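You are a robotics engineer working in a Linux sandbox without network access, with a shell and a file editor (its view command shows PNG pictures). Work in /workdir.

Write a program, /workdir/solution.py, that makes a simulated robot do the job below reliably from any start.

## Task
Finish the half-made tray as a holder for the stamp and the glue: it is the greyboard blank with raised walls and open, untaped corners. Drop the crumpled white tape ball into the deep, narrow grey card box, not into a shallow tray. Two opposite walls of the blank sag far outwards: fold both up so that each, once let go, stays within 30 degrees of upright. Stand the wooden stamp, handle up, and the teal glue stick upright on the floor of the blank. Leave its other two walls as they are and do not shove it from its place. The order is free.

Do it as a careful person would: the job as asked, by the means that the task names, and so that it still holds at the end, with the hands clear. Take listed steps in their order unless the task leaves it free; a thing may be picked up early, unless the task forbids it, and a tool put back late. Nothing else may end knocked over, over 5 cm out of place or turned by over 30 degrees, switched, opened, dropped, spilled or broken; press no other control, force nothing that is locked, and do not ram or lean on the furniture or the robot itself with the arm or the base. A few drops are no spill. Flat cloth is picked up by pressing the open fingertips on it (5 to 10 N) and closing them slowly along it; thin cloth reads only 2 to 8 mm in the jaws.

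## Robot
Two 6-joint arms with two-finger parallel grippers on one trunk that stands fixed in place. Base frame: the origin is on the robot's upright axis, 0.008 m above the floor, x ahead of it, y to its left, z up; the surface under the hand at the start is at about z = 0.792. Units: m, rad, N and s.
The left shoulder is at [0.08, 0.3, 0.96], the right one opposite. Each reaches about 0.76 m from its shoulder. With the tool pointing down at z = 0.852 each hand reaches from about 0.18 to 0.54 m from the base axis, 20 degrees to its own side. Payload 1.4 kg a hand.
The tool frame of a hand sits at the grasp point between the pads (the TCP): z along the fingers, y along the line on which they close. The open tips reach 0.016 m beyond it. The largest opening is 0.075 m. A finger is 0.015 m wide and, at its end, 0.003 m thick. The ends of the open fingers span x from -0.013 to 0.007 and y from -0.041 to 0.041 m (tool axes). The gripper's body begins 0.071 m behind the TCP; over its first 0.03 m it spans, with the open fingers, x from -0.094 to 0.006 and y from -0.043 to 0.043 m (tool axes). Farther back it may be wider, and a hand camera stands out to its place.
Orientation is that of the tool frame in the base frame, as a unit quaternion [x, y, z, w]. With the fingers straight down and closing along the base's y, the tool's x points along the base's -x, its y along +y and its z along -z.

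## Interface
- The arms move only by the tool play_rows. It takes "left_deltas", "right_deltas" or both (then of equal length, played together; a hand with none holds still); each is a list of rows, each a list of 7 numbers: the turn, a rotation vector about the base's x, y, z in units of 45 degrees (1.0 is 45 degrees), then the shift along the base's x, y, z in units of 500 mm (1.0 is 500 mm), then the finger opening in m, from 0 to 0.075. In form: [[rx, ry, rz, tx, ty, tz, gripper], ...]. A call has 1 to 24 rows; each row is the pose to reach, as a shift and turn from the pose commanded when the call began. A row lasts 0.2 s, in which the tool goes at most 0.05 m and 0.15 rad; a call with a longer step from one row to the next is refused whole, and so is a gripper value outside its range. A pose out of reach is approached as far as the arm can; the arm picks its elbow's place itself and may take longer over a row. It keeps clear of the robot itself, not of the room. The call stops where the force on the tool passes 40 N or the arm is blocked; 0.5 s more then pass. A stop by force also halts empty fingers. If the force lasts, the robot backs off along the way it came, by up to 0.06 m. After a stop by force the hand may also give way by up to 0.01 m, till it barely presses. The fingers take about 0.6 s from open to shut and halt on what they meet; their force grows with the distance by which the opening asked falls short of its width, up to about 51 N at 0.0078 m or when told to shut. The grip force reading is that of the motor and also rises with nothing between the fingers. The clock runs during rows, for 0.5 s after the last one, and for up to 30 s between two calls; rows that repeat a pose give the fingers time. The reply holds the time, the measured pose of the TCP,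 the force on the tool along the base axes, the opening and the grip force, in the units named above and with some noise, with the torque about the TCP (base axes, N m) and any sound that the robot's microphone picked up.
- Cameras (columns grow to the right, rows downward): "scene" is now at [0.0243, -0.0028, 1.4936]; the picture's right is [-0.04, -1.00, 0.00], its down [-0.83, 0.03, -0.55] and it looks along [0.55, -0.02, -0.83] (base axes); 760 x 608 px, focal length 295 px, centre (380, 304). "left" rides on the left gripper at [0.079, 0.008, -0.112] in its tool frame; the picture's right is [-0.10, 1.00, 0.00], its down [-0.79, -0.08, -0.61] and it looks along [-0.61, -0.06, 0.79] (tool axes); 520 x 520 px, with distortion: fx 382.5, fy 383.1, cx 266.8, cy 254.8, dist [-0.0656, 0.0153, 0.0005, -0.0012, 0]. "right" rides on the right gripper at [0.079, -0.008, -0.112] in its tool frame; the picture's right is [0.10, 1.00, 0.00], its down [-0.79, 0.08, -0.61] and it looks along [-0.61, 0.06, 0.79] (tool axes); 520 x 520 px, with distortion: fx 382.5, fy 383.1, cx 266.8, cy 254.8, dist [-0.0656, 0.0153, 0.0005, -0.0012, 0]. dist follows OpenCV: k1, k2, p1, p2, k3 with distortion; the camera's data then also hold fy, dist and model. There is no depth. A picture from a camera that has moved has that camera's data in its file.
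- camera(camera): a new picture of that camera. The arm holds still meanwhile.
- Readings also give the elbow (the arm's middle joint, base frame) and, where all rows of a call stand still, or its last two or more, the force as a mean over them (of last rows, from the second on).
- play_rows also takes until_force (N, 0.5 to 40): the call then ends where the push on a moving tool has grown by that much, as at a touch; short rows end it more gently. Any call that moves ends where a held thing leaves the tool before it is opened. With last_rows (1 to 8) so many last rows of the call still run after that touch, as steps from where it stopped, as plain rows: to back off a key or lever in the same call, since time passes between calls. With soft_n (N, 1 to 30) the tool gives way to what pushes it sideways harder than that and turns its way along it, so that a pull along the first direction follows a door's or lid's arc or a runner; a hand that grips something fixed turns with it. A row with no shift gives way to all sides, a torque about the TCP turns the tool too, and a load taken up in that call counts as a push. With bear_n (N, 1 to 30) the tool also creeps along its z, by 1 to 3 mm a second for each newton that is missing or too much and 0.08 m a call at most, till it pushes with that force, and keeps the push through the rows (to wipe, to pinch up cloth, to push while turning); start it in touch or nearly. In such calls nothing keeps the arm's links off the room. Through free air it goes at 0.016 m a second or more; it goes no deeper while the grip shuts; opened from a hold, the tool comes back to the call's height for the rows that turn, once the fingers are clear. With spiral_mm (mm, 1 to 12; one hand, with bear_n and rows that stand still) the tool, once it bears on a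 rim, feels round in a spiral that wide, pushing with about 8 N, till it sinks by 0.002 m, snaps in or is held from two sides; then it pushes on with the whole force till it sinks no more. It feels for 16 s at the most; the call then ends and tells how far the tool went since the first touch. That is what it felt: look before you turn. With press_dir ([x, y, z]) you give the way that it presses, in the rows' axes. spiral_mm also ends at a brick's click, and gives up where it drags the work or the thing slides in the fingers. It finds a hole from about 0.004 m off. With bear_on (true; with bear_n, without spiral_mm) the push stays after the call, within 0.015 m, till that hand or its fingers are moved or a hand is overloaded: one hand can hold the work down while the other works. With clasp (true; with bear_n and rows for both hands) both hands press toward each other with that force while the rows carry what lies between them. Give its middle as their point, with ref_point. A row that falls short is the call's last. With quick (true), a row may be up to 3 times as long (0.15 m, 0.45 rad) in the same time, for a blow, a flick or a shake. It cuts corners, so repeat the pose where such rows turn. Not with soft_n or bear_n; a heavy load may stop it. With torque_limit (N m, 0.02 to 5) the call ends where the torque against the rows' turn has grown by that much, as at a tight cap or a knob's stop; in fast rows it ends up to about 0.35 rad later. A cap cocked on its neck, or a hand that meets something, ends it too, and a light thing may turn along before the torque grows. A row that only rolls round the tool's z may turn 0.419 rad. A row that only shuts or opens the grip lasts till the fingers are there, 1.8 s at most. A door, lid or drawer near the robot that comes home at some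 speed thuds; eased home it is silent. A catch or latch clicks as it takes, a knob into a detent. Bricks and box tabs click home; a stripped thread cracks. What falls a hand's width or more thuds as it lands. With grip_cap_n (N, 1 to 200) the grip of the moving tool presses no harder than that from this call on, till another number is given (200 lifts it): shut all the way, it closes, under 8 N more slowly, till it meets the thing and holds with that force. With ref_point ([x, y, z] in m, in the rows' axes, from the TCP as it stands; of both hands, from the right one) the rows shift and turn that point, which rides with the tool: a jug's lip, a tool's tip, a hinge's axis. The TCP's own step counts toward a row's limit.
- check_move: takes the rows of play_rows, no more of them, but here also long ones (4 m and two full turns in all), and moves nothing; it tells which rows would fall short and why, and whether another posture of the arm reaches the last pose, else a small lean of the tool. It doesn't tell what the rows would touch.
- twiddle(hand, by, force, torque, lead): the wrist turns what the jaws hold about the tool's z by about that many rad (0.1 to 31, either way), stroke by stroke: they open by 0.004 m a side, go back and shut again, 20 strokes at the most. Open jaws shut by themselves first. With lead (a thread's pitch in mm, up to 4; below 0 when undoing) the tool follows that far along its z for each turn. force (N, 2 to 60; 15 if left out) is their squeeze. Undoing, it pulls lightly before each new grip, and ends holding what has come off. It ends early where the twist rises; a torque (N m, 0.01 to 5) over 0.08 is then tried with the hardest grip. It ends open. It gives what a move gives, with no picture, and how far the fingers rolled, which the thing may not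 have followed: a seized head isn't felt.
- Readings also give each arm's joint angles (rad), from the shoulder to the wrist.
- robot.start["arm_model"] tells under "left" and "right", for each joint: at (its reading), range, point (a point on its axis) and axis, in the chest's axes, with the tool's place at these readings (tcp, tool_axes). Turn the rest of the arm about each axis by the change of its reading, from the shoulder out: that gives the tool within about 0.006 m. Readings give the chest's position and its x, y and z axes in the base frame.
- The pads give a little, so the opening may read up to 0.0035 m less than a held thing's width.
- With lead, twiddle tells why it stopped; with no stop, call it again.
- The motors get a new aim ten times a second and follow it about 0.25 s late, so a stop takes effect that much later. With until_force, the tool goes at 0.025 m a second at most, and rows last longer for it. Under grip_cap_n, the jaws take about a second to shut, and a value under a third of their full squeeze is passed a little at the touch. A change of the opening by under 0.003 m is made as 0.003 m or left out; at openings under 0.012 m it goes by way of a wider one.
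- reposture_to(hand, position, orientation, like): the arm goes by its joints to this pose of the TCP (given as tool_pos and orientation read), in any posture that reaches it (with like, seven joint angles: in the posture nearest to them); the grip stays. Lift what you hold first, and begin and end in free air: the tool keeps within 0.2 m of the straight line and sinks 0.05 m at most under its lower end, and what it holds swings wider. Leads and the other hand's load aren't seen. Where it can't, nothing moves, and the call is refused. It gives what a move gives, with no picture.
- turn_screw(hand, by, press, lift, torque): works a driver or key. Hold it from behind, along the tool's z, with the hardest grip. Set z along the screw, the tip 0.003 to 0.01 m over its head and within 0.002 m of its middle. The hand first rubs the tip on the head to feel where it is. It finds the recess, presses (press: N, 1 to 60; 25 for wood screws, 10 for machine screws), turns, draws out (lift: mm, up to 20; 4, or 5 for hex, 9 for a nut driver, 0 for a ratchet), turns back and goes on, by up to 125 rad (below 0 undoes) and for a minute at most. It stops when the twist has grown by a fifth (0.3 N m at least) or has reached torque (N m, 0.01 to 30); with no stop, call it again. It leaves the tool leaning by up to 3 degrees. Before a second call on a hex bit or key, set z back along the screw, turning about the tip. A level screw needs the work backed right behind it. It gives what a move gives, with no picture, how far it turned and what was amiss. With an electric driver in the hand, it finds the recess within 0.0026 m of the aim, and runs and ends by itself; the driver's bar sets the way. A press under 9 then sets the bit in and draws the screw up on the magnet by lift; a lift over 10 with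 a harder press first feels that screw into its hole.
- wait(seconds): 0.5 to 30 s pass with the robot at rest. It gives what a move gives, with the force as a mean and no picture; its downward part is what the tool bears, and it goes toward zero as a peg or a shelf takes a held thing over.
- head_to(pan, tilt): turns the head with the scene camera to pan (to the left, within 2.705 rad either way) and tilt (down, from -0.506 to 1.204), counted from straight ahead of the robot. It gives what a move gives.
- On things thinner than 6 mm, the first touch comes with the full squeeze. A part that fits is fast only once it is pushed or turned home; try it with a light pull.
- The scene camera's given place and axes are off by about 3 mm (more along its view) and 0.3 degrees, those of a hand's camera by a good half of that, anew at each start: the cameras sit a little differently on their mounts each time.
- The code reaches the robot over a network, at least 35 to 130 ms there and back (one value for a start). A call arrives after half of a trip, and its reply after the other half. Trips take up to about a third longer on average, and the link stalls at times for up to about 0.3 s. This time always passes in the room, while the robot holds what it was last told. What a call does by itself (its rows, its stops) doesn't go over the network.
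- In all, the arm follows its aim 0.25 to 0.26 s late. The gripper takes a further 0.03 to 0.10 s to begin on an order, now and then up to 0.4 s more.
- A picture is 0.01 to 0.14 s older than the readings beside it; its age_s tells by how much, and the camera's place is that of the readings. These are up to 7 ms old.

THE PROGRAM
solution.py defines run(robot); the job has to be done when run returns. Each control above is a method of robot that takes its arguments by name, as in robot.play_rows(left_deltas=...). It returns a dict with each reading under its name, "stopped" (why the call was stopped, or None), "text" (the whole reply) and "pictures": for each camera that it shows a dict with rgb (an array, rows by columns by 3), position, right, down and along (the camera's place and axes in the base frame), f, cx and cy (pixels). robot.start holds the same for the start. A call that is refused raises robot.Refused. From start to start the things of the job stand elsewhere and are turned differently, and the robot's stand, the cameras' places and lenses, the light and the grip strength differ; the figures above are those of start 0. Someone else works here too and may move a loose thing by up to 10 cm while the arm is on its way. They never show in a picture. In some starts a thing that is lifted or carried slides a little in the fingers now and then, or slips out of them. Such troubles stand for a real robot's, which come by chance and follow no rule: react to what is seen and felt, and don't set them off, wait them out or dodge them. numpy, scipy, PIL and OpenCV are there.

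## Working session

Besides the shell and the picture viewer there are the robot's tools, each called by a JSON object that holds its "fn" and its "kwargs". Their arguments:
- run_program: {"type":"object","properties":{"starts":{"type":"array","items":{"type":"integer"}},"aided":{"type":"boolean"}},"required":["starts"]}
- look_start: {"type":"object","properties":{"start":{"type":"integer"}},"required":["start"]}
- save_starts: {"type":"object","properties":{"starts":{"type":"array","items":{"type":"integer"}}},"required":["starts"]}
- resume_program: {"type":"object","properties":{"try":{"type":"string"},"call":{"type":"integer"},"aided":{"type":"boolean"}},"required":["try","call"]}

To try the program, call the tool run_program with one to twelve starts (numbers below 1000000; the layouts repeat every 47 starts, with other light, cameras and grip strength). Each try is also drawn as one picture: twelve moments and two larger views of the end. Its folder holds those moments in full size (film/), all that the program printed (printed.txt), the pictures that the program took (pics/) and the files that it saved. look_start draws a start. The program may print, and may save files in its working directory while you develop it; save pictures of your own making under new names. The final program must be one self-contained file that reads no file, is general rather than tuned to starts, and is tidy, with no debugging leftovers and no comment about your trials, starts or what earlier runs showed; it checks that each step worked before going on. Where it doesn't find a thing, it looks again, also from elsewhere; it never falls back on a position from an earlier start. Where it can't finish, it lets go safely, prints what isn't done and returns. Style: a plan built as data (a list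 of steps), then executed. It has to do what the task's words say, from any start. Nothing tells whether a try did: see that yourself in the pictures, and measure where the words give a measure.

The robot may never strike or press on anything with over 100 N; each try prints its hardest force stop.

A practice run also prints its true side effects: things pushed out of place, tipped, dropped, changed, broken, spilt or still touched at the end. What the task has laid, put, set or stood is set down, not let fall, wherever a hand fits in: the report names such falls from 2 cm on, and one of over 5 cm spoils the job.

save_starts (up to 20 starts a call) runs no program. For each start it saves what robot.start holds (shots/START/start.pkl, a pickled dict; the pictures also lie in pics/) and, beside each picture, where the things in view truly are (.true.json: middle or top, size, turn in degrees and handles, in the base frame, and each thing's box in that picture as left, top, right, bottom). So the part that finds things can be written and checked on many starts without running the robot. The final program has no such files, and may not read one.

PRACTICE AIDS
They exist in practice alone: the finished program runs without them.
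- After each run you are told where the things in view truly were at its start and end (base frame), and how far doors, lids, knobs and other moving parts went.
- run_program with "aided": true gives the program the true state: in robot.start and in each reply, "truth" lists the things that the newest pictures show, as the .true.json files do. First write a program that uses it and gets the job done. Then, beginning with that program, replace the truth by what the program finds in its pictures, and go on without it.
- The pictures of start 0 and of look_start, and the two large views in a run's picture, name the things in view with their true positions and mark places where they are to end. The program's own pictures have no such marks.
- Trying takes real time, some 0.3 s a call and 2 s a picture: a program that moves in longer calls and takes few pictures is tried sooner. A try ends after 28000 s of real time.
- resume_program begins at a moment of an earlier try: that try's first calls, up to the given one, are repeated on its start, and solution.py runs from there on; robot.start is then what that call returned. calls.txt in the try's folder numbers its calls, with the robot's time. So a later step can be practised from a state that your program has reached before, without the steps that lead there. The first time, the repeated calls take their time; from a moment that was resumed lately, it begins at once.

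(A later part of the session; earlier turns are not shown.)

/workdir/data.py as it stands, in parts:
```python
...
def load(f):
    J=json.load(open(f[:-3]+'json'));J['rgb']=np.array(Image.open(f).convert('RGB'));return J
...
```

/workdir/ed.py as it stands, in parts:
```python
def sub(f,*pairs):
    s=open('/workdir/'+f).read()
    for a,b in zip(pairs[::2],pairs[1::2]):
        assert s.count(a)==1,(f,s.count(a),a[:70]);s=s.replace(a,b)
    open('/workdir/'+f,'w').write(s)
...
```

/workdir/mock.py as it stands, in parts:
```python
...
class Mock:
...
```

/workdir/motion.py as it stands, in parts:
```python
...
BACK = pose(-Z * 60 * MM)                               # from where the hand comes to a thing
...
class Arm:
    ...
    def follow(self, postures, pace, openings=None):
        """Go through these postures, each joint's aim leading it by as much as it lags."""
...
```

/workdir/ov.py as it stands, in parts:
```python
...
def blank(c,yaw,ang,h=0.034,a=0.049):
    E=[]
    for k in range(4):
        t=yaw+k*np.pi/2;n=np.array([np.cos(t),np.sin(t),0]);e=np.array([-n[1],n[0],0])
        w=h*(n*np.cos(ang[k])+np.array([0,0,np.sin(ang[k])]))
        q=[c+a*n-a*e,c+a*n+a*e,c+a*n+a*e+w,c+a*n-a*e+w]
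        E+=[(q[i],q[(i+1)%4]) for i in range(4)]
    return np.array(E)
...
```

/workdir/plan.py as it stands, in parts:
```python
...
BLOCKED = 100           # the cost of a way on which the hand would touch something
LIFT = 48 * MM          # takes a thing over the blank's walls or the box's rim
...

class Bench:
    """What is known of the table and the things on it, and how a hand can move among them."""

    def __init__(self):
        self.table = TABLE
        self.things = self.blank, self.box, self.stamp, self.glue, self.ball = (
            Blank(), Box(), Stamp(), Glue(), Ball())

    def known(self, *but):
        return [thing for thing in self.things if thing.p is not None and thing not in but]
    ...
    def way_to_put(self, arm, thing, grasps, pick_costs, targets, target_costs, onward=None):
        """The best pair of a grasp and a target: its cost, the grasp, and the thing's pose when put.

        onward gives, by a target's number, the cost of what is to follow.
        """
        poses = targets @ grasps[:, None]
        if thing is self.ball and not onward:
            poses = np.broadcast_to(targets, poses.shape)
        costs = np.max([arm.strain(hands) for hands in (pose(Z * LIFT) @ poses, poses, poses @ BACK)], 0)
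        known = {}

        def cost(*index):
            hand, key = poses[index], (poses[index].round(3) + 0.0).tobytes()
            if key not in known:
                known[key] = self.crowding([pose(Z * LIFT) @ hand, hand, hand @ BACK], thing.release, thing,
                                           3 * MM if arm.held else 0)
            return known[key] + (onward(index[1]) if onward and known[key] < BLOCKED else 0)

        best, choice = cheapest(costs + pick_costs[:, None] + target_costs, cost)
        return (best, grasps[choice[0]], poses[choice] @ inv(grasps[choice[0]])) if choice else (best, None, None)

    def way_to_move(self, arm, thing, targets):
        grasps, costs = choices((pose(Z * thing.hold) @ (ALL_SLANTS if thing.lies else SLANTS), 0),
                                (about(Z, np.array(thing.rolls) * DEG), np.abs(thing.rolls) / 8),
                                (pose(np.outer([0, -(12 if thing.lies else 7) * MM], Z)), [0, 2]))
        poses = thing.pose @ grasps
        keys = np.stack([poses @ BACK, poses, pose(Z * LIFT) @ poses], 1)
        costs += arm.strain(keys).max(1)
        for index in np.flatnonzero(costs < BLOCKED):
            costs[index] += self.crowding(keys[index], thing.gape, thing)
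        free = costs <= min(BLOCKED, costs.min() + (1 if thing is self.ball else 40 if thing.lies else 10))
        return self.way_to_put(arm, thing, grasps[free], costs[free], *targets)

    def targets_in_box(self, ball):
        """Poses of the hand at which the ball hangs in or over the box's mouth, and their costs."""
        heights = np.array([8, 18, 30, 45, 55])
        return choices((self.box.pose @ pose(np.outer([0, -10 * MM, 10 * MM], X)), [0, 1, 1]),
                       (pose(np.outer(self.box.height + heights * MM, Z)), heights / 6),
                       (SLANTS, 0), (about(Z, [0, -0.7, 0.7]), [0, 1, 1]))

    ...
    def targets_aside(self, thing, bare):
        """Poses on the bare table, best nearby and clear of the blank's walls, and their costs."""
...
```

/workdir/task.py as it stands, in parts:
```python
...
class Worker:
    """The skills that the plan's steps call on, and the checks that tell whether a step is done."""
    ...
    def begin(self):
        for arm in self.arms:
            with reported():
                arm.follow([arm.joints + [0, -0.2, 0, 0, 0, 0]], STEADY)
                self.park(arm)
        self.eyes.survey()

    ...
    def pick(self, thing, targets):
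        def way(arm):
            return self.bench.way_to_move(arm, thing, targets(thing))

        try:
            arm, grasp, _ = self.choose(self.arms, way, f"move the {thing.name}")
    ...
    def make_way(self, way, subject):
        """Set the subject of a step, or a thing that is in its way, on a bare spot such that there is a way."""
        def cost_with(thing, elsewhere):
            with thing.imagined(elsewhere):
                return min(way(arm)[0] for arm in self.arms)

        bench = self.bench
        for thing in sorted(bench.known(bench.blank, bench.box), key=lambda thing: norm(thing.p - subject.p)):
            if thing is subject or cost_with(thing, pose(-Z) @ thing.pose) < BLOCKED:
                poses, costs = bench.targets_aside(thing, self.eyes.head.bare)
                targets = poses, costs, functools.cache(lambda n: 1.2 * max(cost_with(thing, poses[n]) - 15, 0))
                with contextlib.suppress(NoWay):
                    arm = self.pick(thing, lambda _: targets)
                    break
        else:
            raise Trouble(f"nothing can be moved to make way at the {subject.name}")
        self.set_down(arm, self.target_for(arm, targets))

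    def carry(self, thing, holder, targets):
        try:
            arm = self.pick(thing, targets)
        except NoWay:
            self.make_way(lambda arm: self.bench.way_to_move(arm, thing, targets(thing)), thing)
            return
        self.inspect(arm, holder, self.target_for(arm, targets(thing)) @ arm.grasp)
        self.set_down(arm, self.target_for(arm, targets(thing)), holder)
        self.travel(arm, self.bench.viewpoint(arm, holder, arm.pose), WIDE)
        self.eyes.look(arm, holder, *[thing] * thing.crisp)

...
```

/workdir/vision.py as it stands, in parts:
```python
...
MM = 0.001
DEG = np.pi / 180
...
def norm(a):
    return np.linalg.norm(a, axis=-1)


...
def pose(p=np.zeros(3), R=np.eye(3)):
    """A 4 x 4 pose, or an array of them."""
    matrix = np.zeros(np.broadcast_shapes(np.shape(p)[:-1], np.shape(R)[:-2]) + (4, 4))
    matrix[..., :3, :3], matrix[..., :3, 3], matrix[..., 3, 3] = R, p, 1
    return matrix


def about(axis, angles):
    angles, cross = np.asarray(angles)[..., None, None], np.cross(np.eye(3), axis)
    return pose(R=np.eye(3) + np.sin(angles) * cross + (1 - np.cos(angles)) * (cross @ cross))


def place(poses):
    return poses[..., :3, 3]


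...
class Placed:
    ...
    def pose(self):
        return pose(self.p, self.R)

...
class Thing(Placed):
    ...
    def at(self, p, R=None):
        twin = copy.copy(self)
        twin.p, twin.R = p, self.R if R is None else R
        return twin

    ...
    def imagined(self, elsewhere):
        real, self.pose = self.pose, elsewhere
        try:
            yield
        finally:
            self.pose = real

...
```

```bash
cd /workdir && cat vision.py
```

```text
"""Finish the half-made tray: bin the tape ball, fold up the sagging walls, stand stamp and glue in it.

The head camera finds the things by their shapes; a hand camera measures each one again from close
by, which also tells how far that hand truly is from its readings. Every reach is tried on a model
of the arm and the things before it is made, and every step is checked by looking.
"""
import contextlib
import copy
import functools
import itertools

import cv2
import numpy as np
from numpy.linalg import inv
from scipy.spatial.transform import Rotation

X, Y, Z = np.eye(3)
MM = 0.001
DEG = np.pi / 180


def turn(vector):
    return cv2.Rodrigues(np.asarray(vector, float))[0]


def turn_vector(matrix):
    return Rotation.from_matrix(matrix).as_rotvec()


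def norm(a):
    return np.linalg.norm(a, axis=-1)


def unit(a):
    return a / np.maximum(norm(a), 1e-12)[..., None]


def bearing(a):
    return np.arctan2(a[1], a[0])


def wrap(angle):
    return (angle + np.pi) % (2 * np.pi) - np.pi


def circle(angles):
    return np.stack([np.cos(angles), np.sin(angles), 0 * angles], -1)


def pose(p=np.zeros(3), R=np.eye(3)):
    """A 4 x 4 pose, or an array of them."""
    matrix = np.zeros(np.broadcast_shapes(np.shape(p)[:-1], np.shape(R)[:-2]) + (4, 4))
    matrix[..., :3, :3], matrix[..., :3, 3], matrix[..., 3, 3] = R, p, 1
    return matrix


def about(axis, angles):
    angles, cross = np.asarray(angles)[..., None, None], np.cross(np.eye(3), axis)
    return pose(R=np.eye(3) + np.sin(angles) * cross + (1 - np.cos(angles)) * (cross @ cross))


def place(poses):
    return poses[..., :3, 3]


def carried(poses, points):
    """The points as each of the poses places them, in one list."""
    poses = np.reshape(poses, (-1, 4, 4))
    return (points.reshape(-1, 3) @ poses[:, :3, :3].transpose(0, 2, 1) + place(poses)[:, None]).reshape(-1, 3)


def apart(a, b):
    """The distance and the angle between poses."""
    cosine = ((a[..., :3, :3] * b[..., :3, :3]).sum((-1, -2)) - 1) / 2
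    return norm(place(a) - place(b)), np.arccos(np.clip(cosine, -1, 1))


def line(start, goal, step=0.02):
    shift, angle = apart(start, goal)
    shares = np.linspace(0, 1, int(max(shift, angle / 5) / step) + 2)[:, None]
    turns = Rotation.from_rotvec(shares * turn_vector((goal @ inv(start))[:3, :3])).as_matrix()
    return pose(place(start) + shares * (place(goal) - place(start)), turns @ start[:3, :3])


# ------------------------------------------------------------------ the things

# Colours as ranges of logarithmic tones: light against white, red against green, blue against green.
WHITE = (-0.5, 1), (-0.17, 0.17), (-0.17, 0.17)
GREY = (-1.0, -0.16), (-0.05, 0.09), (-0.04, 0.11)
SHADED_GREY = (-1.7, -0.65), (-0.05, 0.09), (-0.04, 0.12)
WOOD = (-2.1, -0.4), (0.21, 0.5), (-0.65, -0.19)
TEAL = (-3, -0.3), (-1.5, -0.25), (-0.16, 0.28)


class Placed:
    """Something at p with the axes R (columns)."""

    @property
    def pose(self):
        return pose(self.p, self.R)

    @pose.setter
    def pose(self, matrix):
        self.p, self.R = place(matrix), matrix[:3, :3]


class Block:
    """A cuboid: its middle, its half sizes and its axes (columns)."""

    def __init__(self, middle, half, axes=np.eye(3)):
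        self.middle, self.half, self.axes = np.asarray(middle, float), np.asarray(half, float), axes

    @classmethod
    def mm(cls, middle, size):
        return cls(np.array(middle) * MM, np.array(size) * MM / 2)

    def distance(self, points):
        outside = np.abs((points - self.middle) @ self.axes) - self.half
        return norm(np.maximum(outside, 0)) + np.minimum(outside.max(-1), 0)

    def hides(self, points, eye):
        start = (points - self.middle) @ self.axes
        ray = (eye - points) @ self.axes + 1e-12
        half = self.half - 0.1 * MM
        a, b = (-half - start) / ray, (half - start) / ray
        return np.maximum(np.minimum(a, b).max(1), 0) < np.minimum(np.maximum(a, b).min(1), 1)

    def edges(self, spacing):
        for k in np.flatnonzero(self.half > 3 * MM):
            count = max(2, round(2 * self.half[k] / spacing))
            spots = itertools.product((np.arange(count) * 2 + 1) / count - 1, (-1, 1), (-1, 1))
            points = self.middle + (np.roll(list(spots), k, 1) * self.half) @ self.axes.T
            yield points, np.tile(self.axes[:, k], (len(points), 1))


class Thing(Placed):
    """A shape made of blocks and a turned part, with the middle of its foot at p and its axes R."""
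    blocks = ()         # flat-sided parts
    profile = ()        # the turned part: (radius, height) in mm, from the bottom up
    rings = ()          # circles that show on it
    cores = ()          # blocks that stand for the turned part when it is an obstacle
    radius = 50 * MM    # of a sphere that holds it
    colour = GREY
    coloured = ()       # points, in mm, at which that colour shows
    symmetry = np.pi    # the least turn that leaves it looking the same; 0 if round
    falls = ()          # how it lies when tipped over: its turn in degrees, its middle's height in mm
    spacing = 7 * MM    # between the points of its outline
    roughness = 0.3 * MM
    rolls = (0,)        # of the hand, in degrees from level jaws, at which it can be gripped
    bulk = -1           # no other thing can be nearer than this to its middle
    sure = 0.4          # the least likeness that counts as having seen it

    def __init__(self):
        self.p, self.R, self.walls, self.seen = None, np.eye(3), np.zeros(0), False
        self.came_from = None

    def at(self, p, R=None):
        twin = copy.copy(self)
        twin.p, twin.R = p, self.R if R is None else R
        return twin

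    def adopt(self, twin):
        self.p, self.R, self.walls, self.seen = twin.p, twin.R, twin.walls, True

    def fallen(self):
        """Its poses when it lies tipped over with its middle above the origin."""
        return [pose(Z * height * MM, turn(tip * DEG)) @ pose(-Z * self.height / 2) for tip, height in self.falls]

    def resting(self, spot):
        """It in all the ways in which it can stand or lie at that spot."""
        step = 0.014 / self.radius
        poses = [about(Z, bearing(spot) + np.arange(0, self.symmetry + 1e-6, step) - self.symmetry / 2)]
        poses += [about(Z, np.arange(0, 2 * np.pi, step)) @ fallen for fallen in self.fallen()]
        return [self.at(spot + place(rest), rest[:3, :3]) for rest in np.vstack(poses)]

    def variants(self):
        """How else it may look where it was last seen."""
        return []

    @contextlib.contextmanager
    def imagined(self, elsewhere):
        real, self.pose = self.pose, elsewhere
        try:
            yield
        finally:
            self.pose = real

    @property
    def middle(self):
        return self.p + self.R[:, 2] * self.height / 2

    @property
    def crisp(self):
        """Whether its outline is true enough to measure a camera by."""
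        return self.roughness < MM

    @property
    def lean(self):
        return np.arccos(np.clip(self.R[2, 2], -1, 1))

    @property
    def lies(self):
        return bool(self.falls and self.lean > 1)

    def own(self, points):
        return (points - self.p) @ self.R

    def base(self, points):
        return points @ self.R.T + self.p

    def gaps(self, points):
        """Each point's distance from it, up to 0.04 m."""
        gaps, near = np.full(len(points), 0.04), norm(points - self.middle) < self.radius + 0.04
        if near.any():
            points = self.own(points[near])
            gaps[near] = np.min([block.distance(points) for block in (*self.blocks, *self.cores)], 0)
        return gaps

    def gap(self, points):
        return self.gaps(points).min()

    @property
    def gape(self):
        """The opening with which the fingers come to it."""
        return min(self.width + (22 if self.lies else 40) * MM, 75 * MM)

    @property
    def release(self):
        """The opening with which they leave it."""
        return self.width + 18 * MM

    def hulls(self):
        corners = np.array(list(itertools.product((-1, 1), repeat=3)))
        return [self.base(block.middle + corners * block.half @ block.axes.T)
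                for block in (*self.blocks, *self.cores)]

    def skin(self):
        """Points on its edges, in its own axes."""
        return np.vstack([edge[0] for block in (*self.blocks, *self.cores) for edge in block.edges(12 * MM)])

    def colouring(self, view, shifts):
        """How far the view has its colour where it is, from 0 to 1, for each shift in pixels."""
        pixels = view.project(self.base(np.array(self.coloured) * MM)) + shifts[:, None]
        return view.pick(view.paint(self.colour), pixels).sum(1) / np.maximum(view.pick(view.free, pixels).sum(1), 1)

    def hides(self, points, eye):
        points, eye = self.own(points), self.own(eye)
        return np.any([block.hides(points, eye) for block in (*self.blocks, *self.cores)], 0)

    def round_edges(self, eye):
        """The limbs and rings of the turned part as seen from eye, in the thing's own axes."""
        profile = np.array(self.profile) * MM
        along = np.r_[0, np.cumsum(norm(np.diff(profile, axis=0)))]
        steps = np.arange(0, along[-1], 0.1 * MM)
        smooth = np.ones(9) / 9
        r, z = (np.convolve(np.interp(steps, along, column), smooth, "valid") for column in profile.T)
        out, up = unit(np.c_[np.gradient(z), -np.gradient(r)]).T
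        cosine = (r * out + up * (z - eye[2])) / (np.maximum(out, 1e-6) * norm(eye[:2]))
        r, z, out, up, cosine = (a[np.abs(cosine) < 1] for a in (r, z, out, up, cosine))
        for side in (-1, 1) if len(r) else ():
            radial = circle(bearing(eye) + side * np.arccos(cosine))
            points = radial * r[:, None] + np.outer(z, Z)
            rays = unit(points - eye)
            seen_length = np.r_[0, np.cumsum(norm(np.diff(rays, axis=0)))] * norm(eye)
            keep = np.unique(seen_length // self.spacing, return_index=True)[1]
            yield points[keep], unit(np.cross(radial * out[:, None] + np.outer(up, Z), rays))[keep]
        for radius, height in np.reshape(self.rings, (-1, 2)) * MM:
            radial = circle(bearing(eye) + np.linspace(-1.1, 1.1, round(2.2 * radius / self.spacing) + 1))
            yield radial * radius + height * Z, np.cross(Z, radial)

    def outline(self, eye):
        """Points on the edges that show from eye, their directions, and the block that each is on."""
        eye, blocks = self.own(eye), self.blocks
        pieces = [(*edge, k) for k, block in enumerate(blocks) for edge in block.edges(self.spacing)]
        if self.profile:
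            pieces += [(*edge, -1) for edge in self.round_edges(eye)]
        points, tangents = (np.vstack([piece[i] for piece in pieces]) for i in (0, 1))
        part = np.concatenate([np.full(len(piece[0]), piece[2]) for piece in pieces])
        shows = np.ones(len(points), bool)
        for block in blocks:
            shows &= ~block.hides(points, eye)
        if self.profile:
            radius, height = np.array(self.profile).T * MM
            sight = points[:, None] + unit(eye - points)[:, None] * np.arange(3, 70, 4)[:, None] * MM
            solid = np.interp(sight[..., 2], height, radius, left=0, right=0) - 0.4 * MM
            shows &= (norm(sight[..., :2]) > solid).all(1)
        return self.base(points[shows]), tangents[shows] @ self.R.T, part[shows]


class Blank(Thing):
    """Wall k is hinged on the floor's edge at k quarter turns from x; its angle is 0 when flat."""
    name, height, radius, half, card = "blank", 33.5 * MM, 95 * MM, 49.4 * MM, 1.3 * MM
    sagging = (1, 3)
    coloured = [(0, 62, 12), (0, -62, 12), (54, 0, 18), (-54, 0, 18), (30, 36, 2), (30, -36, 2)]

    def __init__(self):
        super().__init__()
        self.walls = np.array([73, 39, 73, 39]) * DEG

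    @property
    def blocks(self):
        blocks = []
        for k, angle in enumerate(self.walls):
            out = circle(k * np.pi / 2)
            axes = turn(Z * k * np.pi / 2) @ turn(-Y * angle)
            middle = out * self.half + (Z * self.card + axes[:, 0] * self.height) / 2
            blocks.append(Block(middle, [self.height / 2, self.half - self.card / 2, self.card / 2], axes))
        return blocks + [Block(Z * self.card / 2, [self.half, self.half, self.card / 2])]

    def variants(self):
        variants = []
        for k, angle in itertools.product(self.sagging, np.array([40, 52, 64, 76]) * DEG):
            variants.append(self.at(self.p))
            variants[-1].walls = np.where(np.arange(4) == k, angle, self.walls)
        return variants

    def crease(self, k):
        """The middle of wall k's crease and the level direction outwards from it."""
        out = circle(k * np.pi / 2)
        return self.base(out * self.half + Z * self.card / 2), self.R @ out


def open_box(length, width, height, card=1.6):
    return ([Block.mm((s * (length - card) / 2, 0, height / 2), (card, width, height)) for s in (-1, 1)]
            + [Block.mm((0, s * (width - card) / 2, height / 2), (length, card, height)) for s in (-1, 1)]
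            + [Block.mm((0, 0, card / 2), (length - 2 * card, width - 2 * card, card))])


class Box(Thing):
    name, height, radius, colour = "box", 60 * MM, 68 * MM, SHADED_GREY
    blocks = open_box(94.7, 74.7, 60)
    coloured = list(itertools.product((-34, 0, 34), (-22, 22), (10, 52)))


class Stamp(Thing):
    name, height, spacing, colour = "stamp", 75 * MM, 3.5 * MM, WOOD
    blocks = [Block.mm((0, 0, 10), (56, 28, 14)), Block.mm((0, 0, 1.5), (52, 24, 3))]
    profile = [(8.3, 17), (6, 26), (6, 42), (12.3, 54), (14, 63), (9.5, 72), (0, 75)]
    cores = [Block.mm((0, 0, 33), (12, 12, 32)), Block.mm((0, 0, 61), (25, 25, 26))]
    coloured = [(0, 0, 66), (0, 0, 56), (0, 0, 38), (0, 0, 20), (19, 0, 16), (-19, 0, 16)]
    falls = [(X * 90, 14), (Y * 107, 20.5)]
    hold, width, squeeze = 61 * MM, 28 * MM, 25
    rolls = (0, -28, 28)


class Glue(Thing):
    name, height, spacing, colour, symmetry = "glue", 97 * MM, 3.5 * MM, TEAL, 0
    profile = [(0, -0.1), (12, 0), (12, 94), (9, 96.2), (0, 97)]
    rings = [(12, 18.5), (12, 22), (12, 60)]
    cores = [Block.mm((0, 0, 48.5), (22, 22, 97))]
    coloured = [(0, 0, 68), (0, 0, 78), (0, 0, 88)]
    falls = [(X * 90, 12)]
    hold, width, squeeze = 70 * MM, 24 * MM, 18


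class Ball(Thing):
    name, height, spacing, colour, symmetry = "ball", 44 * MM, 4 * MM, WHITE, 0
    profile = [(25.5 * np.sin(a), 18.5 - 25.5 * np.cos(a)) for a in np.linspace(0.75, np.pi, 48)]
    cores = [Block.mm((0, 0, 22), (42, 42, 42))]
    normals = unit(circle(np.arange(120) * 2.4) + np.outer(np.tan(np.arcsin(np.linspace(-0.99, 0.99, 120))), Z))
    roughness, sure, bulk = 1.6 * MM, 0.25, 14 * MM
    hold, width, squeeze = 23 * MM, 46 * MM, 14
    rolls = (0, -20, 20)

    def outline(self, eye):
        """Only the upper arc: the underside is lost in its own shadow."""
        points, tangents, part = super().outline(eye)
        upper = points[:, 2] >= np.percentile(points[:, 2], 42)
        return points[upper], tangents[upper], part[upper]

    def colouring(self, view, shifts):
        """It is as white as the paper around it, but grows darker down its near side."""
        normals = self.normals[self.normals @ unit(view.p - self.middle) > 0.4]
        pixels = view.project(self.middle + normals * self.height / 2) + shifts[:, None]
        light, up = view.pick(view.tones[..., 0], pixels), normals[:, 2]
        shaded = (light * (up - up.mean()) / up.std()).mean(1) / np.hypot(light.std(1), 0.1)
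        return ramp(shaded, 0.3, 0.6) * ramp(view.pick(view.paint(self.colour), pixels[:, up > 0.5]).mean(1), 0.3, 0.9)


# ------------------------------------------------------------------ seeing

def ramp(values, low, high):
    return np.clip((values - low) / (high - low), 0, 1)


def rank(found):
    """A thing that lies pointing away looks like one that stands, so lying needs the better likeness."""
    return found[0] - 0.1 * found[1].lean


def colour_cast(tones):
    """The commonest nearly neutral tint in the brighter half of a picture."""
    pixels = cv2.GaussianBlur(tones, (0, 0), 1.5)[::3, ::3].reshape(-1, 3)
    pixels = pixels[pixels[:, 0] < np.log(245)]
    tints, cast = pixels[pixels[:, 0] >= np.median(pixels[:, 0]), 1:], np.zeros(2)
    for _ in range(6):
        cast = np.average(tints, 0, np.exp(-(norm(tints - cast) / 0.09) ** 2) + 1e-12)
    return cast


class View(Placed):
    """A picture without its distortion, and its camera at p with the axes R (right, down, along)."""

    def __init__(self, picture, others=()):
        self.f = np.array([picture["f"], picture.get("fy", picture["f"])])
        self.centre = np.array([picture["cx"], picture["cy"]]) - 0.5
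        self.p = np.array(picture["position"], float)
        self.R = turn(turn_vector(np.array([picture[k] for k in ("right", "down", "along")]).T))
        self.others = others
        self.rgb = np.ascontiguousarray(picture["rgb"])
        if picture.get("dist") is not None:
            lens = np.array([[self.f[0], 0, self.centre[0]], [0, self.f[1], self.centre[1]], [0, 0, 1]])
            self.rgb = cv2.undistort(self.rgb, lens, np.array(picture["dist"], float))
        red, green, blue = np.log(self.rgb.astype(np.float32) + 8).transpose(2, 0, 1)
        self.tones = np.dstack([(red + 2 * green + blue) / 4, red - green, blue - green])
        self.tones -= np.r_[np.percentile(self.tones[..., 0], 95), colour_cast(self.tones)]
        self.free = np.zeros(self.rgb.shape[:2], np.float32)
        self.free[3:-3, 3:-3] = 1
        self.cache = {}

    def project(self, points):
        seen = (points - self.p) @ self.R
        return seen[..., :2] / np.maximum(seen[..., 2:], 0.01) * self.f + self.centre

    def ray(self, pixel):
        return unit(self.R @ np.r_[(pixel - self.centre) / self.f, 1])

    def scale(self, point):
        """Pixels to the metre at that point."""
        return self.f[0] / max((point - self.p) @ self.R[:, 2], 0.03)

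    def mask(self, hulls, margin):
        for hull in hulls:
            corners = cv2.convexHull(self.project(hull).astype(np.int32))
            cv2.fillConvexPoly(self.free, corners, 0)
            cv2.polylines(self.free, [corners], True, 0, 2 * margin)

    def changes(self, earlier, but=()):
        """This view with all masked that is as it was in an earlier one, but for these hulls."""
        difference = cv2.blur(self.rgb.astype(np.float32) - earlier.rgb, (4, 4))
        view = copy.copy(self)
        view.free = (np.abs(difference).max(2) < 0.09 * np.percentile(self.rgb, 98)).astype(np.float32)
        view.mask(but, 1)
        view.free, view.cache = self.free * (1 - cv2.erode(view.free, np.ones((23, 23)))), {}
        return view

    def bare(self, spot):
        """Whether the table is light and plain around that spot; its edge and clutter are dark or gaudy."""
        disc = spot + circle(np.arange(60) * 2.4) * 0.04 * np.sqrt(np.linspace(0, 1, 60))[:, None]
        tones = self.pick(self.tones, self.project(disc))
        return tones[:, 0].min() > -0.7 and norm(tones[:, 1:]).max() < 0.4

    def pick(self, image, pixels):
        """The image's values at the nearest whole pixels."""
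        rows, columns = image.shape[:2]
        u, v = (np.clip(pixels[..., i] + 0.5, 0, n - 1).astype(int) for i, n in enumerate((columns, rows)))
        return image[v, u]

    def slopes(self, blur):
        """The tones' slopes, and each pixel's edge as a complex number of twice its direction."""
        blur = 0.7 * 1.25 ** max(0, round(np.log(blur / 0.7) / np.log(1.25)))
        if blur not in self.cache:
            soft = cv2.GaussianBlur(self.tones, (0, 0), blur) * np.float32(2.5 * np.hypot(blur, 0.9) / 8)
            du, dv = cv2.Sobel(soft, -1, 1, 0), cv2.Sobel(soft, -1, 0, 1)
            power = (du * du + dv * dv).sum(2)
            nearby = cv2.dilate(power, np.ones((2 * round(1.3 * blur) + 1,) * 2))
            edge = ((du + 1j * dv) ** 2).sum(2) / np.sqrt((power + 1e-9) * (nearby + 0.1 ** 2))
            self.cache[blur] = du, dv, edge * self.free
        return self.cache[blur]

    def paint(self, colour):
        """How much each pixel is of that colour, from 0 to 1."""
        if colour not in self.cache:
            tones, (low, high) = cv2.GaussianBlur(self.tones, (0, 0), 0.8), np.transpose(colour)
            beyond = np.maximum(low - tones, tones - high) / [0.25, 0.1, 0.1]
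            self.cache[colour] = np.clip(1 - beyond, 0, 1).prod(2) * self.free
        return self.cache[colour]

    def trace(self, thing):
        """The thing's outline: points, pixels, directions across it, parts, and how many points are hidden."""
        points, tangents, part = thing.outline(self.p)
        shows = np.ones(len(points), bool)
        for other in self.others:
            if other.name != thing.name and norm(other.p - thing.p) < 0.25:
                shows &= ~other.hides(points, self.p)
        if shows.sum() > 8:
            points, tangents, part = points[shows], tangents[shows], part[shows]
        pixels = self.project(points)
        across = unit(self.project(points + tangents * MM) - pixels)[:, ::-1] * [1, -1]
        return points, pixels, across, part, np.sum(~shows)

    def likeness(self, thing, slack=0.0, shifts=np.zeros((1, 2))):
        """How well the picture shows the thing's edges and colour, for each shift in pixels."""
        _, pixels, across, _, hidden = self.trace(thing)
        edge = self.slopes(max(slack, thing.roughness, 0.5 * MM) * self.scale(thing.middle))[2]
        pixels = pixels + shifts[:, None]
        agreement = (self.pick(edge, pixels) @ (across[:, 0] - 1j * across[:, 1]) ** 2).real
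        agreement /= np.maximum(self.pick(self.free, pixels).sum(1), 0.65 * (len(across) + hidden))
        return agreement * ramp(thing.colouring(self, shifts), -0.3, 0.9)

    def search(self, guesses, reach, slack):
        """For each guess the shift, up to reach metres, at which it fits best; the best come first."""
        found = []
        for guess in guesses:
            scale = self.scale(guess.middle)
            steps = np.arange(-reach * scale, reach * scale, max(1.0, 0.8 * slack * scale))
            shifts = np.stack(np.meshgrid(steps, steps), -1).reshape(-1, 2)
            shifts = shifts[guess.colouring(self, shifts) > 0.2]
            if len(shifts):
                likeness = self.likeness(guess, slack, shifts)
                found.append((likeness.max(), guess, shifts[likeness.argmax()]))
        return [entry[1:] for entry in sorted(found, key=rank, reverse=True)]

    def snap(self, pixels, across, reach, blur):
        """How far across the outline the nearest good edge lies, and how far to trust that."""
        steps = np.arange(-np.ceil(2 * reach) - 1, np.ceil(2 * reach) + 2) / 2
        line = (pixels[:, None] + across[:, None] * steps[:, None]).astype(np.float32)
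        du, dv = (cv2.remap(slope, line, None, cv2.INTER_CUBIC) for slope in self.slopes(blur)[:2])
        u, v = across.T[:, :, None, None]
        strength = np.maximum(norm(du * u + dv * v) - norm(du * v - dv * u), 0)
        before, here, after = strength[:, :-2], strength[:, 1:-1], strength[:, 2:]
        merit = here / (here + 0.08) * ((here > before) & (here >= after))
        merit *= self.pick(self.free, line[:, 1:-1])
        best = np.arange(len(pixels)), (merit * np.exp(-(steps[1:-1] / reach) ** 2)).argmax(1)
        bend = np.maximum(2 * here[best] - before[best] - after[best], 1e-6)
        return steps[1:-1][best[1]] + np.clip((after[best] - before[best]) / bend, -1, 1) / 4, merit[best]

    def fit(self, thing, shift, doubt, pivot=np.zeros(3)):
        """Move the thing and the camera until the outline lies on the picture's edges.

        doubt holds how far each may be off: the camera's turn about pivot and its shift, the thing's
        turn and shift, then its walls' angles. Gives the likeness, the thing and the corrected view.
        """
        view, start, state = copy.copy(self), thing, np.zeros(len(doubt))
        scale = self.scale(thing.middle)
        for reach in np.array([0, 0, 6, 5, 4, 3, 3, 2, 2, 1.5, 1, 1]) * MM:
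            points, pixels, across, part, _ = view.trace(thing)
            if reach:
                reach = max(reach * scale, 2.5 * thing.roughness * scale, 1 + reach / (4 * MM))
                gap, trust = view.snap(pixels, across, reach, max(reach / 6, thing.roughness * scale))
            else:
                points, across = np.repeat(points, 2, 0), np.tile(np.eye(2), (len(points), 1))
                gap = across @ (self.project(start.middle) + shift - view.project(thing.middle))
                trust, part, reach = np.full(len(gap), 0.3), np.full(len(gap), -1), 10
            seen = (points - view.p) @ view.R
            pull = across * view.f / seen[:, 2:]
            pull = np.c_[pull, -(pull * seen[:, :2]).sum(1) / seen[:, 2]] @ view.R.T
            columns = [-np.cross(points - pivot, pull), -pull, np.cross(points - thing.p, pull), pull]
            for k in range(len(thing.walls)):
                hinge, out = thing.crease(k)
                columns.append(np.cross(points - hinge, pull) @ np.cross(out, Z) * (part == k))
            slope, step = np.column_stack(columns) * doubt, np.zeros(len(doubt))
            for _ in range(4):
                weight = trust / (1 + (3 * (gap - slope @ step) / reach) ** 2) / (1 + reach)
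                step = np.linalg.solve(slope.T * weight @ slope + np.eye(len(doubt)),
                                       slope.T @ (weight * gap) - state)
            state += step
            change = state * doubt
            view.R = turn(change[:3]) @ self.R
            view.p = pivot + turn(change[:3]) @ (self.p - pivot) + change[3:6]
            thing = start.at(start.p + change[9:12], turn(change[6:9]) @ start.R)
            thing.walls = start.walls + change[12:]
        clear = all(other.gap(thing.middle[None]) > thing.bulk for other in self.others if other.name != thing.name)
        return view.likeness(thing)[0] * clear, thing, view

    def find(self, guesses, reach, doubt, tries=1, pivot=np.zeros(3)):
        """The best fit of the first guess and of the most promising ones, shifted by up to reach metres."""
        starts = [(guesses[0], 0)] + self.search(guesses, reach, 3.3 * MM)[:tries]
        return max((self.fit(*start, doubt, pivot) for start in starts), key=rank)

    def shows(self, thing, share=0.7):
        return norm(thing.p - self.p) < 0.42 and self.pick(self.free, self.trace(thing)[1]).mean() > share


def doubts(thing, camera_turn=0.0, camera_shift=0.0, spin=0.3, slide=0.02, lean=0.0, rise=0.0, walls=0.0):
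    spin = spin if thing.symmetry or thing.lies else lean
    return np.r_[np.ones(3) * camera_turn, np.ones(3) * camera_shift, lean, lean, spin, slide, slide, rise,
                 [walls if k in thing.sagging else walls / 8 for k in range(len(thing.walls))]]
```

```bash
cd /workdir && cat > t_mw.py <<'EOF'
from mock import *
import sys
n=int(sys.argv[1])
m=Mock(n);w=Worker(m);w.begin();b=w.bench
print(b.blank.p,b.box.p,b.ball.p,b.stamp.p,b.glue.p)
for arm in w.arms:
    t0=time.time();r=b.way_to_move(arm,b.ball,b.targets_in_box(b.ball));print(arm.side,r[0],time.time()-t0)
poses,costs=b.targets_aside(b.ball,w.eyes.head.bare)
print(len(poses))
for P,c in list(zip(poses,costs))[::24]:
    t0=time.time()
    with b.ball.imagined(P):
        r=[b.way_to_move(arm,b.ball,b.targets_in_box(b.ball))[0] for arm in w.arms]
    t1=time.time()
    r2=[b.way_to_move(arm,b.ball,(P[None]@about(Z,np.arange(0,360,15)*DEG),np.zeros(24),lambda n:0))[0] for arm in w.arms]
    print(place(P).round(3),round(c,1),np.round(r,1),round(t1-t0,1),np.round(r2,1),flush=True)
EOF
OMP_NUM_THREADS=1 DX=.006 timeout 400 python3 t_mw.py 46
```

```text
[ 0.6 -0.1  0.8] [0.7 0.1 0.8] [ 0.6 -0.1  0.8] [ 0.7 -0.3  0.8] [0.6 0.1 0.8]
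left 100 0.28656864166259766
right 100 2.3335742950439453
336
[ 0.5 -0.4  0.8] 5.1 [100 100] 9.8 [100.    2.5]
[ 0.5 -0.3  0.8] 4.3 [100 100] 7.7 [100.    2.5]
[ 0.5 -0.3  0.8] 3.6 [100 100] 7.7 [100.    2.5]
[ 0.5 -0.2  0.8] 8.9 [100 100] 5.4 [100.    2.5]
[0.6 0.  0.8] 8.9 [  9. 100.] 4.1 [100.   3.]
[ 0.6 -0.4  0.8] 4.9 [100 100] 6.2 [100.    2.5]
[ 0.6 -0.3  0.8] 4.1 [100 100] 5.6 [100.    2.5]
[ 0.6 -0.3  0.8] 3.3 [100 100] 5.6 [100.    2.5]
[ 0.6 -0.2  0.8] 8.5 [100 100] 2.2 [100.    3.2]
[ 0.6 -0.4  0.8] 4.8 [100 100] 3.6 [100.    2.5]
[ 0.6 -0.3  0.8] 4.0 [100 100] 3.6 [100.    2.5]
[ 0.6 -0.3  0.8] 3.2 [100 100] 3.4 [100.    2.5]
[ 0.7 -0.2  0.8] 8.5 [100 100] 1.3 [100.    5.5]
[ 0.7 -0.   0.8] 8.5 [100 100] 1.0 [100 100]
```

```bash
cd /workdir && cat ed.py && python3 - <<'EOF'
import json,glob
import numpy as np
for n in range(47):
    T={t['name']:t for t in sum((json.load(open(f'shots/{n}/pics/000_{c}.true.json'))['things'] for c in('scene','left','right')),[])}
    L=np.array([.08,.3]);R=np.array([.08,-.3])
    d=lambda k:[round(np.linalg.norm(np.array(T[k]['centre'][:2])-s)*1000) for s in (L,R)] if k in T else None
    print(n,'ball',d('crumpled tape ball'),'box',d('deep card box'),'stamp',d('lot stamp'),'glue',d('glue stick'))
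EOF
```

```text
def sub(f,*pairs):
    s=open('/workdir/'+f).read()
    for a,b in zip(pairs[::2],pairs[1::2]):
        assert s.count(a)==1,(f,s.count(a),a[:70]);s=s.replace(a,b)
    open('/workdir/'+f,'w').write(s)
def block(f,start,end,new):
    s=open('/workdir/'+f).read();i=s.index(start);j=s.index(end,i+1) if end else len(s)
    open('/workdir/'+f,'w').write(s[:i]+new+s[j:])
0 ball [597, 550] box [552, 665] stamp [738, 663] glue [490, 726]
1 ball [659, 572] box [586, 729] stamp [725, 504] glue [603, 666]
2 ball [577, 621] box [527, 767] stamp [699, 585] glue [507, 823]
3 ball [639, 553] box [603, 655] stamp [785, 537] glue [503, 532]
4 ball [618, 510] box [616, 703] stamp [734, 547] glue [418, 570]
5 ball [578, 570] box [537, 749] stamp [733, 596] glue [553, 666]
6 ball [606, 611] box [589, 773] stamp [682, 520] glue [501, 782]
7 ball [675, 539] box [643, 660] stamp [807, 589] glue [447, 620]
8 ball [651, 541] box [604, 747] stamp [732, 604] glue [499, 546]
9 ball [606, 521] box [546, 678] stamp [723, 621] glue [525, 558]
10 ball [604, 568] box [568, 706] stamp [831, 661] glue [406, 605]
11 ball [613, 537] box [566, 744] stamp [792, 601] glue [414, 608]
12 ball [642, 618] box [570, 701] stamp [764, 620] glue [486, 569]
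13 ball [628, 539] box [560, 731] stamp [784, 609] glue [615, 649]
14 ball [821, 345] box [731, 402] stamp None glue [679, 443]
15 ball [651, 587] box [597, 765] stamp [815, 594] glue [458, 622]
16 ball [606, 575] box [575, 731] stamp [741, 629] glue [506, 624]
17 ball [651, 572] box [571, 743] stamp [803, 703] glue [572, 604]
18 ball [666, 561] box [636, 720] stamp [815, 685] glue [509, 653]
19 ball [684, 548] box [622, 724] stamp [825, 569] glue [599, 642]
20 ball [611, 522] box [523, 690] stamp [787, 625] glue [476, 512]
21 ball [656, 544] box [590, 618] stamp [797, 675] glue [478, 558]
22 ball [626, 558] box [561, 666] stamp [769, 667] glue [460, 697]
23 ball [694, 566] box [644, 690] stamp [809, 590] glue [569, 539]
24 ball [635, 577] box [602, 735] stamp [760, 646] glue [476, 711]
25 ball [676, 548] box [588, 618] stamp [811, 675] glue [491, 533]
26 ball [603, 609] box [628, 808] stamp [674, 554] glue [496, 706]
27 ball [666, 564] box [587, 740] stamp [745, 627] glue [574, 648]
28 ball [626, 595] box [609, 754] stamp [745, 663] glue [453, 698]
29 ball [594, 579] box [546, 722] stamp [721, 623] glue [538, 787]
30 ball [569, 540] box [480, 700] stamp [701, 484] glue [466, 537]
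31 ball [603, 619] box [566, 714] stamp [646, 548] glue [508, 761]
32 ball [694, 568] box [628, 634] stamp [810, 530] glue [497, 662]
33 ball [597, 570] box [544, 657] stamp [724, 638] glue [463, 682]
34 ball [649, 556] box [585, 700] stamp [763, 579] glue [459, 539]
35 ball [592, 537] box [587, 731] stamp [694, 520] glue [507, 637]
36 ball [628, 495] box [592, 642] stamp [736, 554] glue [488, 561]
37 ball [756, 319] box [790, 517] stamp [953, 420] glue [733, 536]
38 ball [628, 535] box [646, 737] stamp [742, 611] glue [502, 683]
39 ball [624, 649] box [585, 796] stamp [753, 617] glue [530, 641]
40 ball [688, 585] box [613, 700] stamp [776, 660] glue [685, 682]
41 ball [646, 571] box [644, 757] stamp [760, 511] glue [553, 659]
42 ball [671, 549] box [580, 731] stamp [726, 495] glue [568, 635]
43 ball [663, 537] box [622, 640] stamp [758, 478] glue [651, 740]
44 ball [645, 564] box [582, 750] stamp [839, 659] glue [514, 591]
45 ball [659, 539] box [637, 674] stamp [858, 635] glue [550, 588]
46 ball [688, 569] box [690, 751] stamp [870, 614] glue [573, 644]
```

```bash
cd /workdir && python3 - <<'EOF'
from ed import *
sub('plan.py','''class Bench:
''','''def remembered(function, columns=slice(None)):
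    """The function of a pose, worked out only once for all poses that are alike in these columns."""
    known = {}

    def recall(at):
        key = (at[:, columns].round(3) + 0.0).tobytes()
        if key not in known:
            known[key] = function(at)
        return known[key]

    return recall


class Bench:
''',
'''        onward gives, by a target's number, the cost of what is to follow.
''','''        onward gives for a target the cost of what is to follow.
''',
'''        known = {}

        def cost(*index):
            hand, key = poses[index], (poses[index].round(3) + 0.0).tobytes()
            if key not in known:
                known[key] = self.crowding([pose(Z * LIFT) @ hand, hand, hand @ BACK], thing.release, thing,
                                           3 * MM if arm.held else 0)
            return known[key] + (onward(index[1]) if onward and known[key] < BLOCKED else 0)
''','''
        @remembered
        def crowding(hand):
            return self.crowding([pose(Z * LIFT) @ hand, hand, hand @ BACK], thing.release, thing,
                                 3 * MM if arm.held else 0)

        def cost(grasp, target):
            crowded = crowding(poses[grasp, target])
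            return crowded + (onward(targets[target]) if onward and crowded < BLOCKED else 0)
''',
'''        free = costs <= min(BLOCKED, costs.min() + (1 if thing is self.ball else 40 if thing.lies else 10))
        return self.way_to_put(arm, thing, grasps[free], costs[free], *targets)
''','''        leeway = 0 if thing is self.ball and not onward else 40 if thing.lies else 10
        free = costs <= min(BLOCKED, costs.min() + leeway)
        return self.way_to_put(arm, thing, grasps[free], costs[free], targets, target_costs, onward)
''',
'def way_to_move(self, arm, thing, targets):','def way_to_move(self, arm, thing, targets, target_costs, onward=None):')
sub('task.py','''            return self.bench.way_to_move(arm, thing, targets(thing))

        try:''','''            return self.bench.way_to_move(arm, thing, *targets(thing))

        try:''',
'self.make_way(lambda arm: self.bench.way_to_move(arm, thing, targets(thing)), thing)','self.make_way(lambda arm: self.bench.way_to_move(arm, thing, *targets(thing)), thing)',
'''                poses, costs = bench.targets_aside(thing, self.eyes.head.bare)
                targets = poses, costs, functools.cache(lambda n: 1.2 * max(cost_with(thing, poses[n]) - 15, 0))
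''','''                onward = remembered(lambda target: 1.2 * max(cost_with(thing, target) - 15, 0),
                                    slice(0 if thing.symmetry else 2, 4))
                targets = *bench.targets_aside(thing, self.eyes.head.bare), onward
''')
sub('vision.py','import functools\n','')
EOF
grep -n "way_to_move" t_lie.py t_mw.py; sed -i 's/b.ball,b.targets_in_box(b.ball))/b.ball,*b.targets_in_box(b.ball))/g; s/b.ball,(P\[None\]/b.ball,*(P[None]/' t_mw.py
(OMP_NUM_THREADS=1 DX=.006 timeout 500 python3 mock.py 46 9 17 39 > m1.txt 2>&1 &  OMP_NUM_THREADS=1 DX=.012 timeout 500 python3 mock.py 46 21 3 31 14 > m2.txt 2>&1; wait); cat m1.txt m2.txt
```

```text
t_mw.py:7:    t0=time.time();r=b.way_to_move(arm,b.ball,b.targets_in_box(b.ball));print(arm.side,r[0],time.time()-t0)
t_mw.py:13:        r=[b.way_to_move(arm,b.ball,b.targets_in_box(b.ball))[0] for arm in w.arms]
t_mw.py:15:    r2=[b.way_to_move(arm,b.ball,(P[None]@about(Z,np.arange(0,360,15)*DEG),np.zeros(24),lambda n:0))[0] for arm in w.arms]
  aside ball right [ 627. -125.] [559.   3.] [0. 0. 1.] 16 s
46 calls 102 rows 539 {'table': 45, 'blank': 26, 'box': 40, 'stamp': 23, 'glue': 29, 'ball': 20} 25
  aside glue left [536.  30.] [488.  85.] [ 0. -0.  1.] 1 s
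9 calls 94 rows 490 {'table': 45, 'blank': 23, 'box': 35, 'stamp': 24, 'glue': 20, 'ball': 22} 10
17 calls 86 rows 444 {'table': 28, 'blank': 18, 'box': 30, 'stamp': 19, 'glue': 12, 'ball': 27} 6
  aside glue left [580. 109.] [558. 182.] [ 0. -0.  1.] 1 s
39 calls 101 rows 513 {'table': 44, 'blank': 24, 'box': 37, 'stamp': 23, 'glue': 17, 'ball': 20} 7
  aside ball right [ 633. -125.] [565.   3.] [0. 0. 1.] 15 s
46 calls 103 rows 546 {'table': 45, 'blank': 26, 'box': 40, 'stamp': 23, 'glue': 35, 'ball': 20} 24
21 calls 79 rows 442 {'table': 42, 'blank': 22, 'box': 20, 'stamp': 20, 'glue': 29, 'ball': 22} 13
3 calls 83 rows 413 {'table': 45, 'blank': 20, 'box': 14, 'stamp': 20, 'glue': 31, 'ball': 25} 13
31 calls 84 rows 436 {'table': 46, 'blank': 24, 'box': 17, 'stamp': 9, 'glue': 31, 'ball': 22} 8
14 calls 81 rows 435 {'table': 46, 'blank': 23, 'box': 19, 'stamp': 17, 'glue': 24, 'ball': 23} 10
```

```bash
cd /workdir && (OMP_NUM_THREADS=1 timeout 500 python3 t_lie.py stamp 0 9 > m1.txt 2>&1 &  OMP_NUM_THREADS=1 timeout 500 python3 t_lie.py glue 0 46 > m2.txt 2>&1; wait); cat m1.txt m2.txt; ./mk.sh vision.py motion.py plan.py eyes.py task.py dbg.py; cat sm.sh ev.sh fl.sh
```

```text
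0 stamp 0 [ 0.7 -0.1]  1 X1oved_ X1oved_ X1oved_ X1oved_ 1 1 1 19
0 stamp 1 [ 0.7 -0.1]  X1oved_ X1oved_ X1oved_ 2 1 1 2 X1oved_ 50
9 stamp 0 [ 0.7 -0.1]  1 2 2 2 2 1 1 1 212
0 glue 0 [0.6 0.3]  2 2 2 2 1 2 2 2 41
46 glue 0 [0.6 0.1]  2 2 2 2 1 2 2 1 159
1467 solution.py
#!/bin/bash
# summary of runs: sm.sh 014
for d in /workdir/runs/$1_start*; do echo "== $(basename $d) $(grep -c . $d/calls.txt) calls; $(grep -h 'cpu' $d/out.txt | cut -c1-16)"; grep -h -E "MOVED|TROUBLE|Error" $d/out.txt | grep -v -E "ball .*-[345].\.\]" | cut -c1-150; grep -h 'NOT' $d/printed.txt; done
#!/bin/bash
# ev.sh RUNDIR: events in one line
grep -E "TROUBLE|make_way|\] pick|\] fold |DROP|set_down" $1/out.txt | sed -E 's/TROUBLE (there is |the )?/!/; s/ +$//' | cut -c1-38 | uniq | tr '\n' ';'; echo
#!/bin/bash
# fold rows of a run folder
awk '/\] fold /{f=1;print} /\] survey/{f=0} f&&/rows/&&!/open 0.07/{print} f&&/find blank x1 /{print}' $1/out.txt | sed -E 's/ +/ /g; s/ t [0-9.]+//; s/, 7[0-9]\.[0-9], 7[0-9]\.[0-9](, -?0\.[0-9])*\]/]/; s/rows //; s/moved.*err/err/' | cut -c1-150
```

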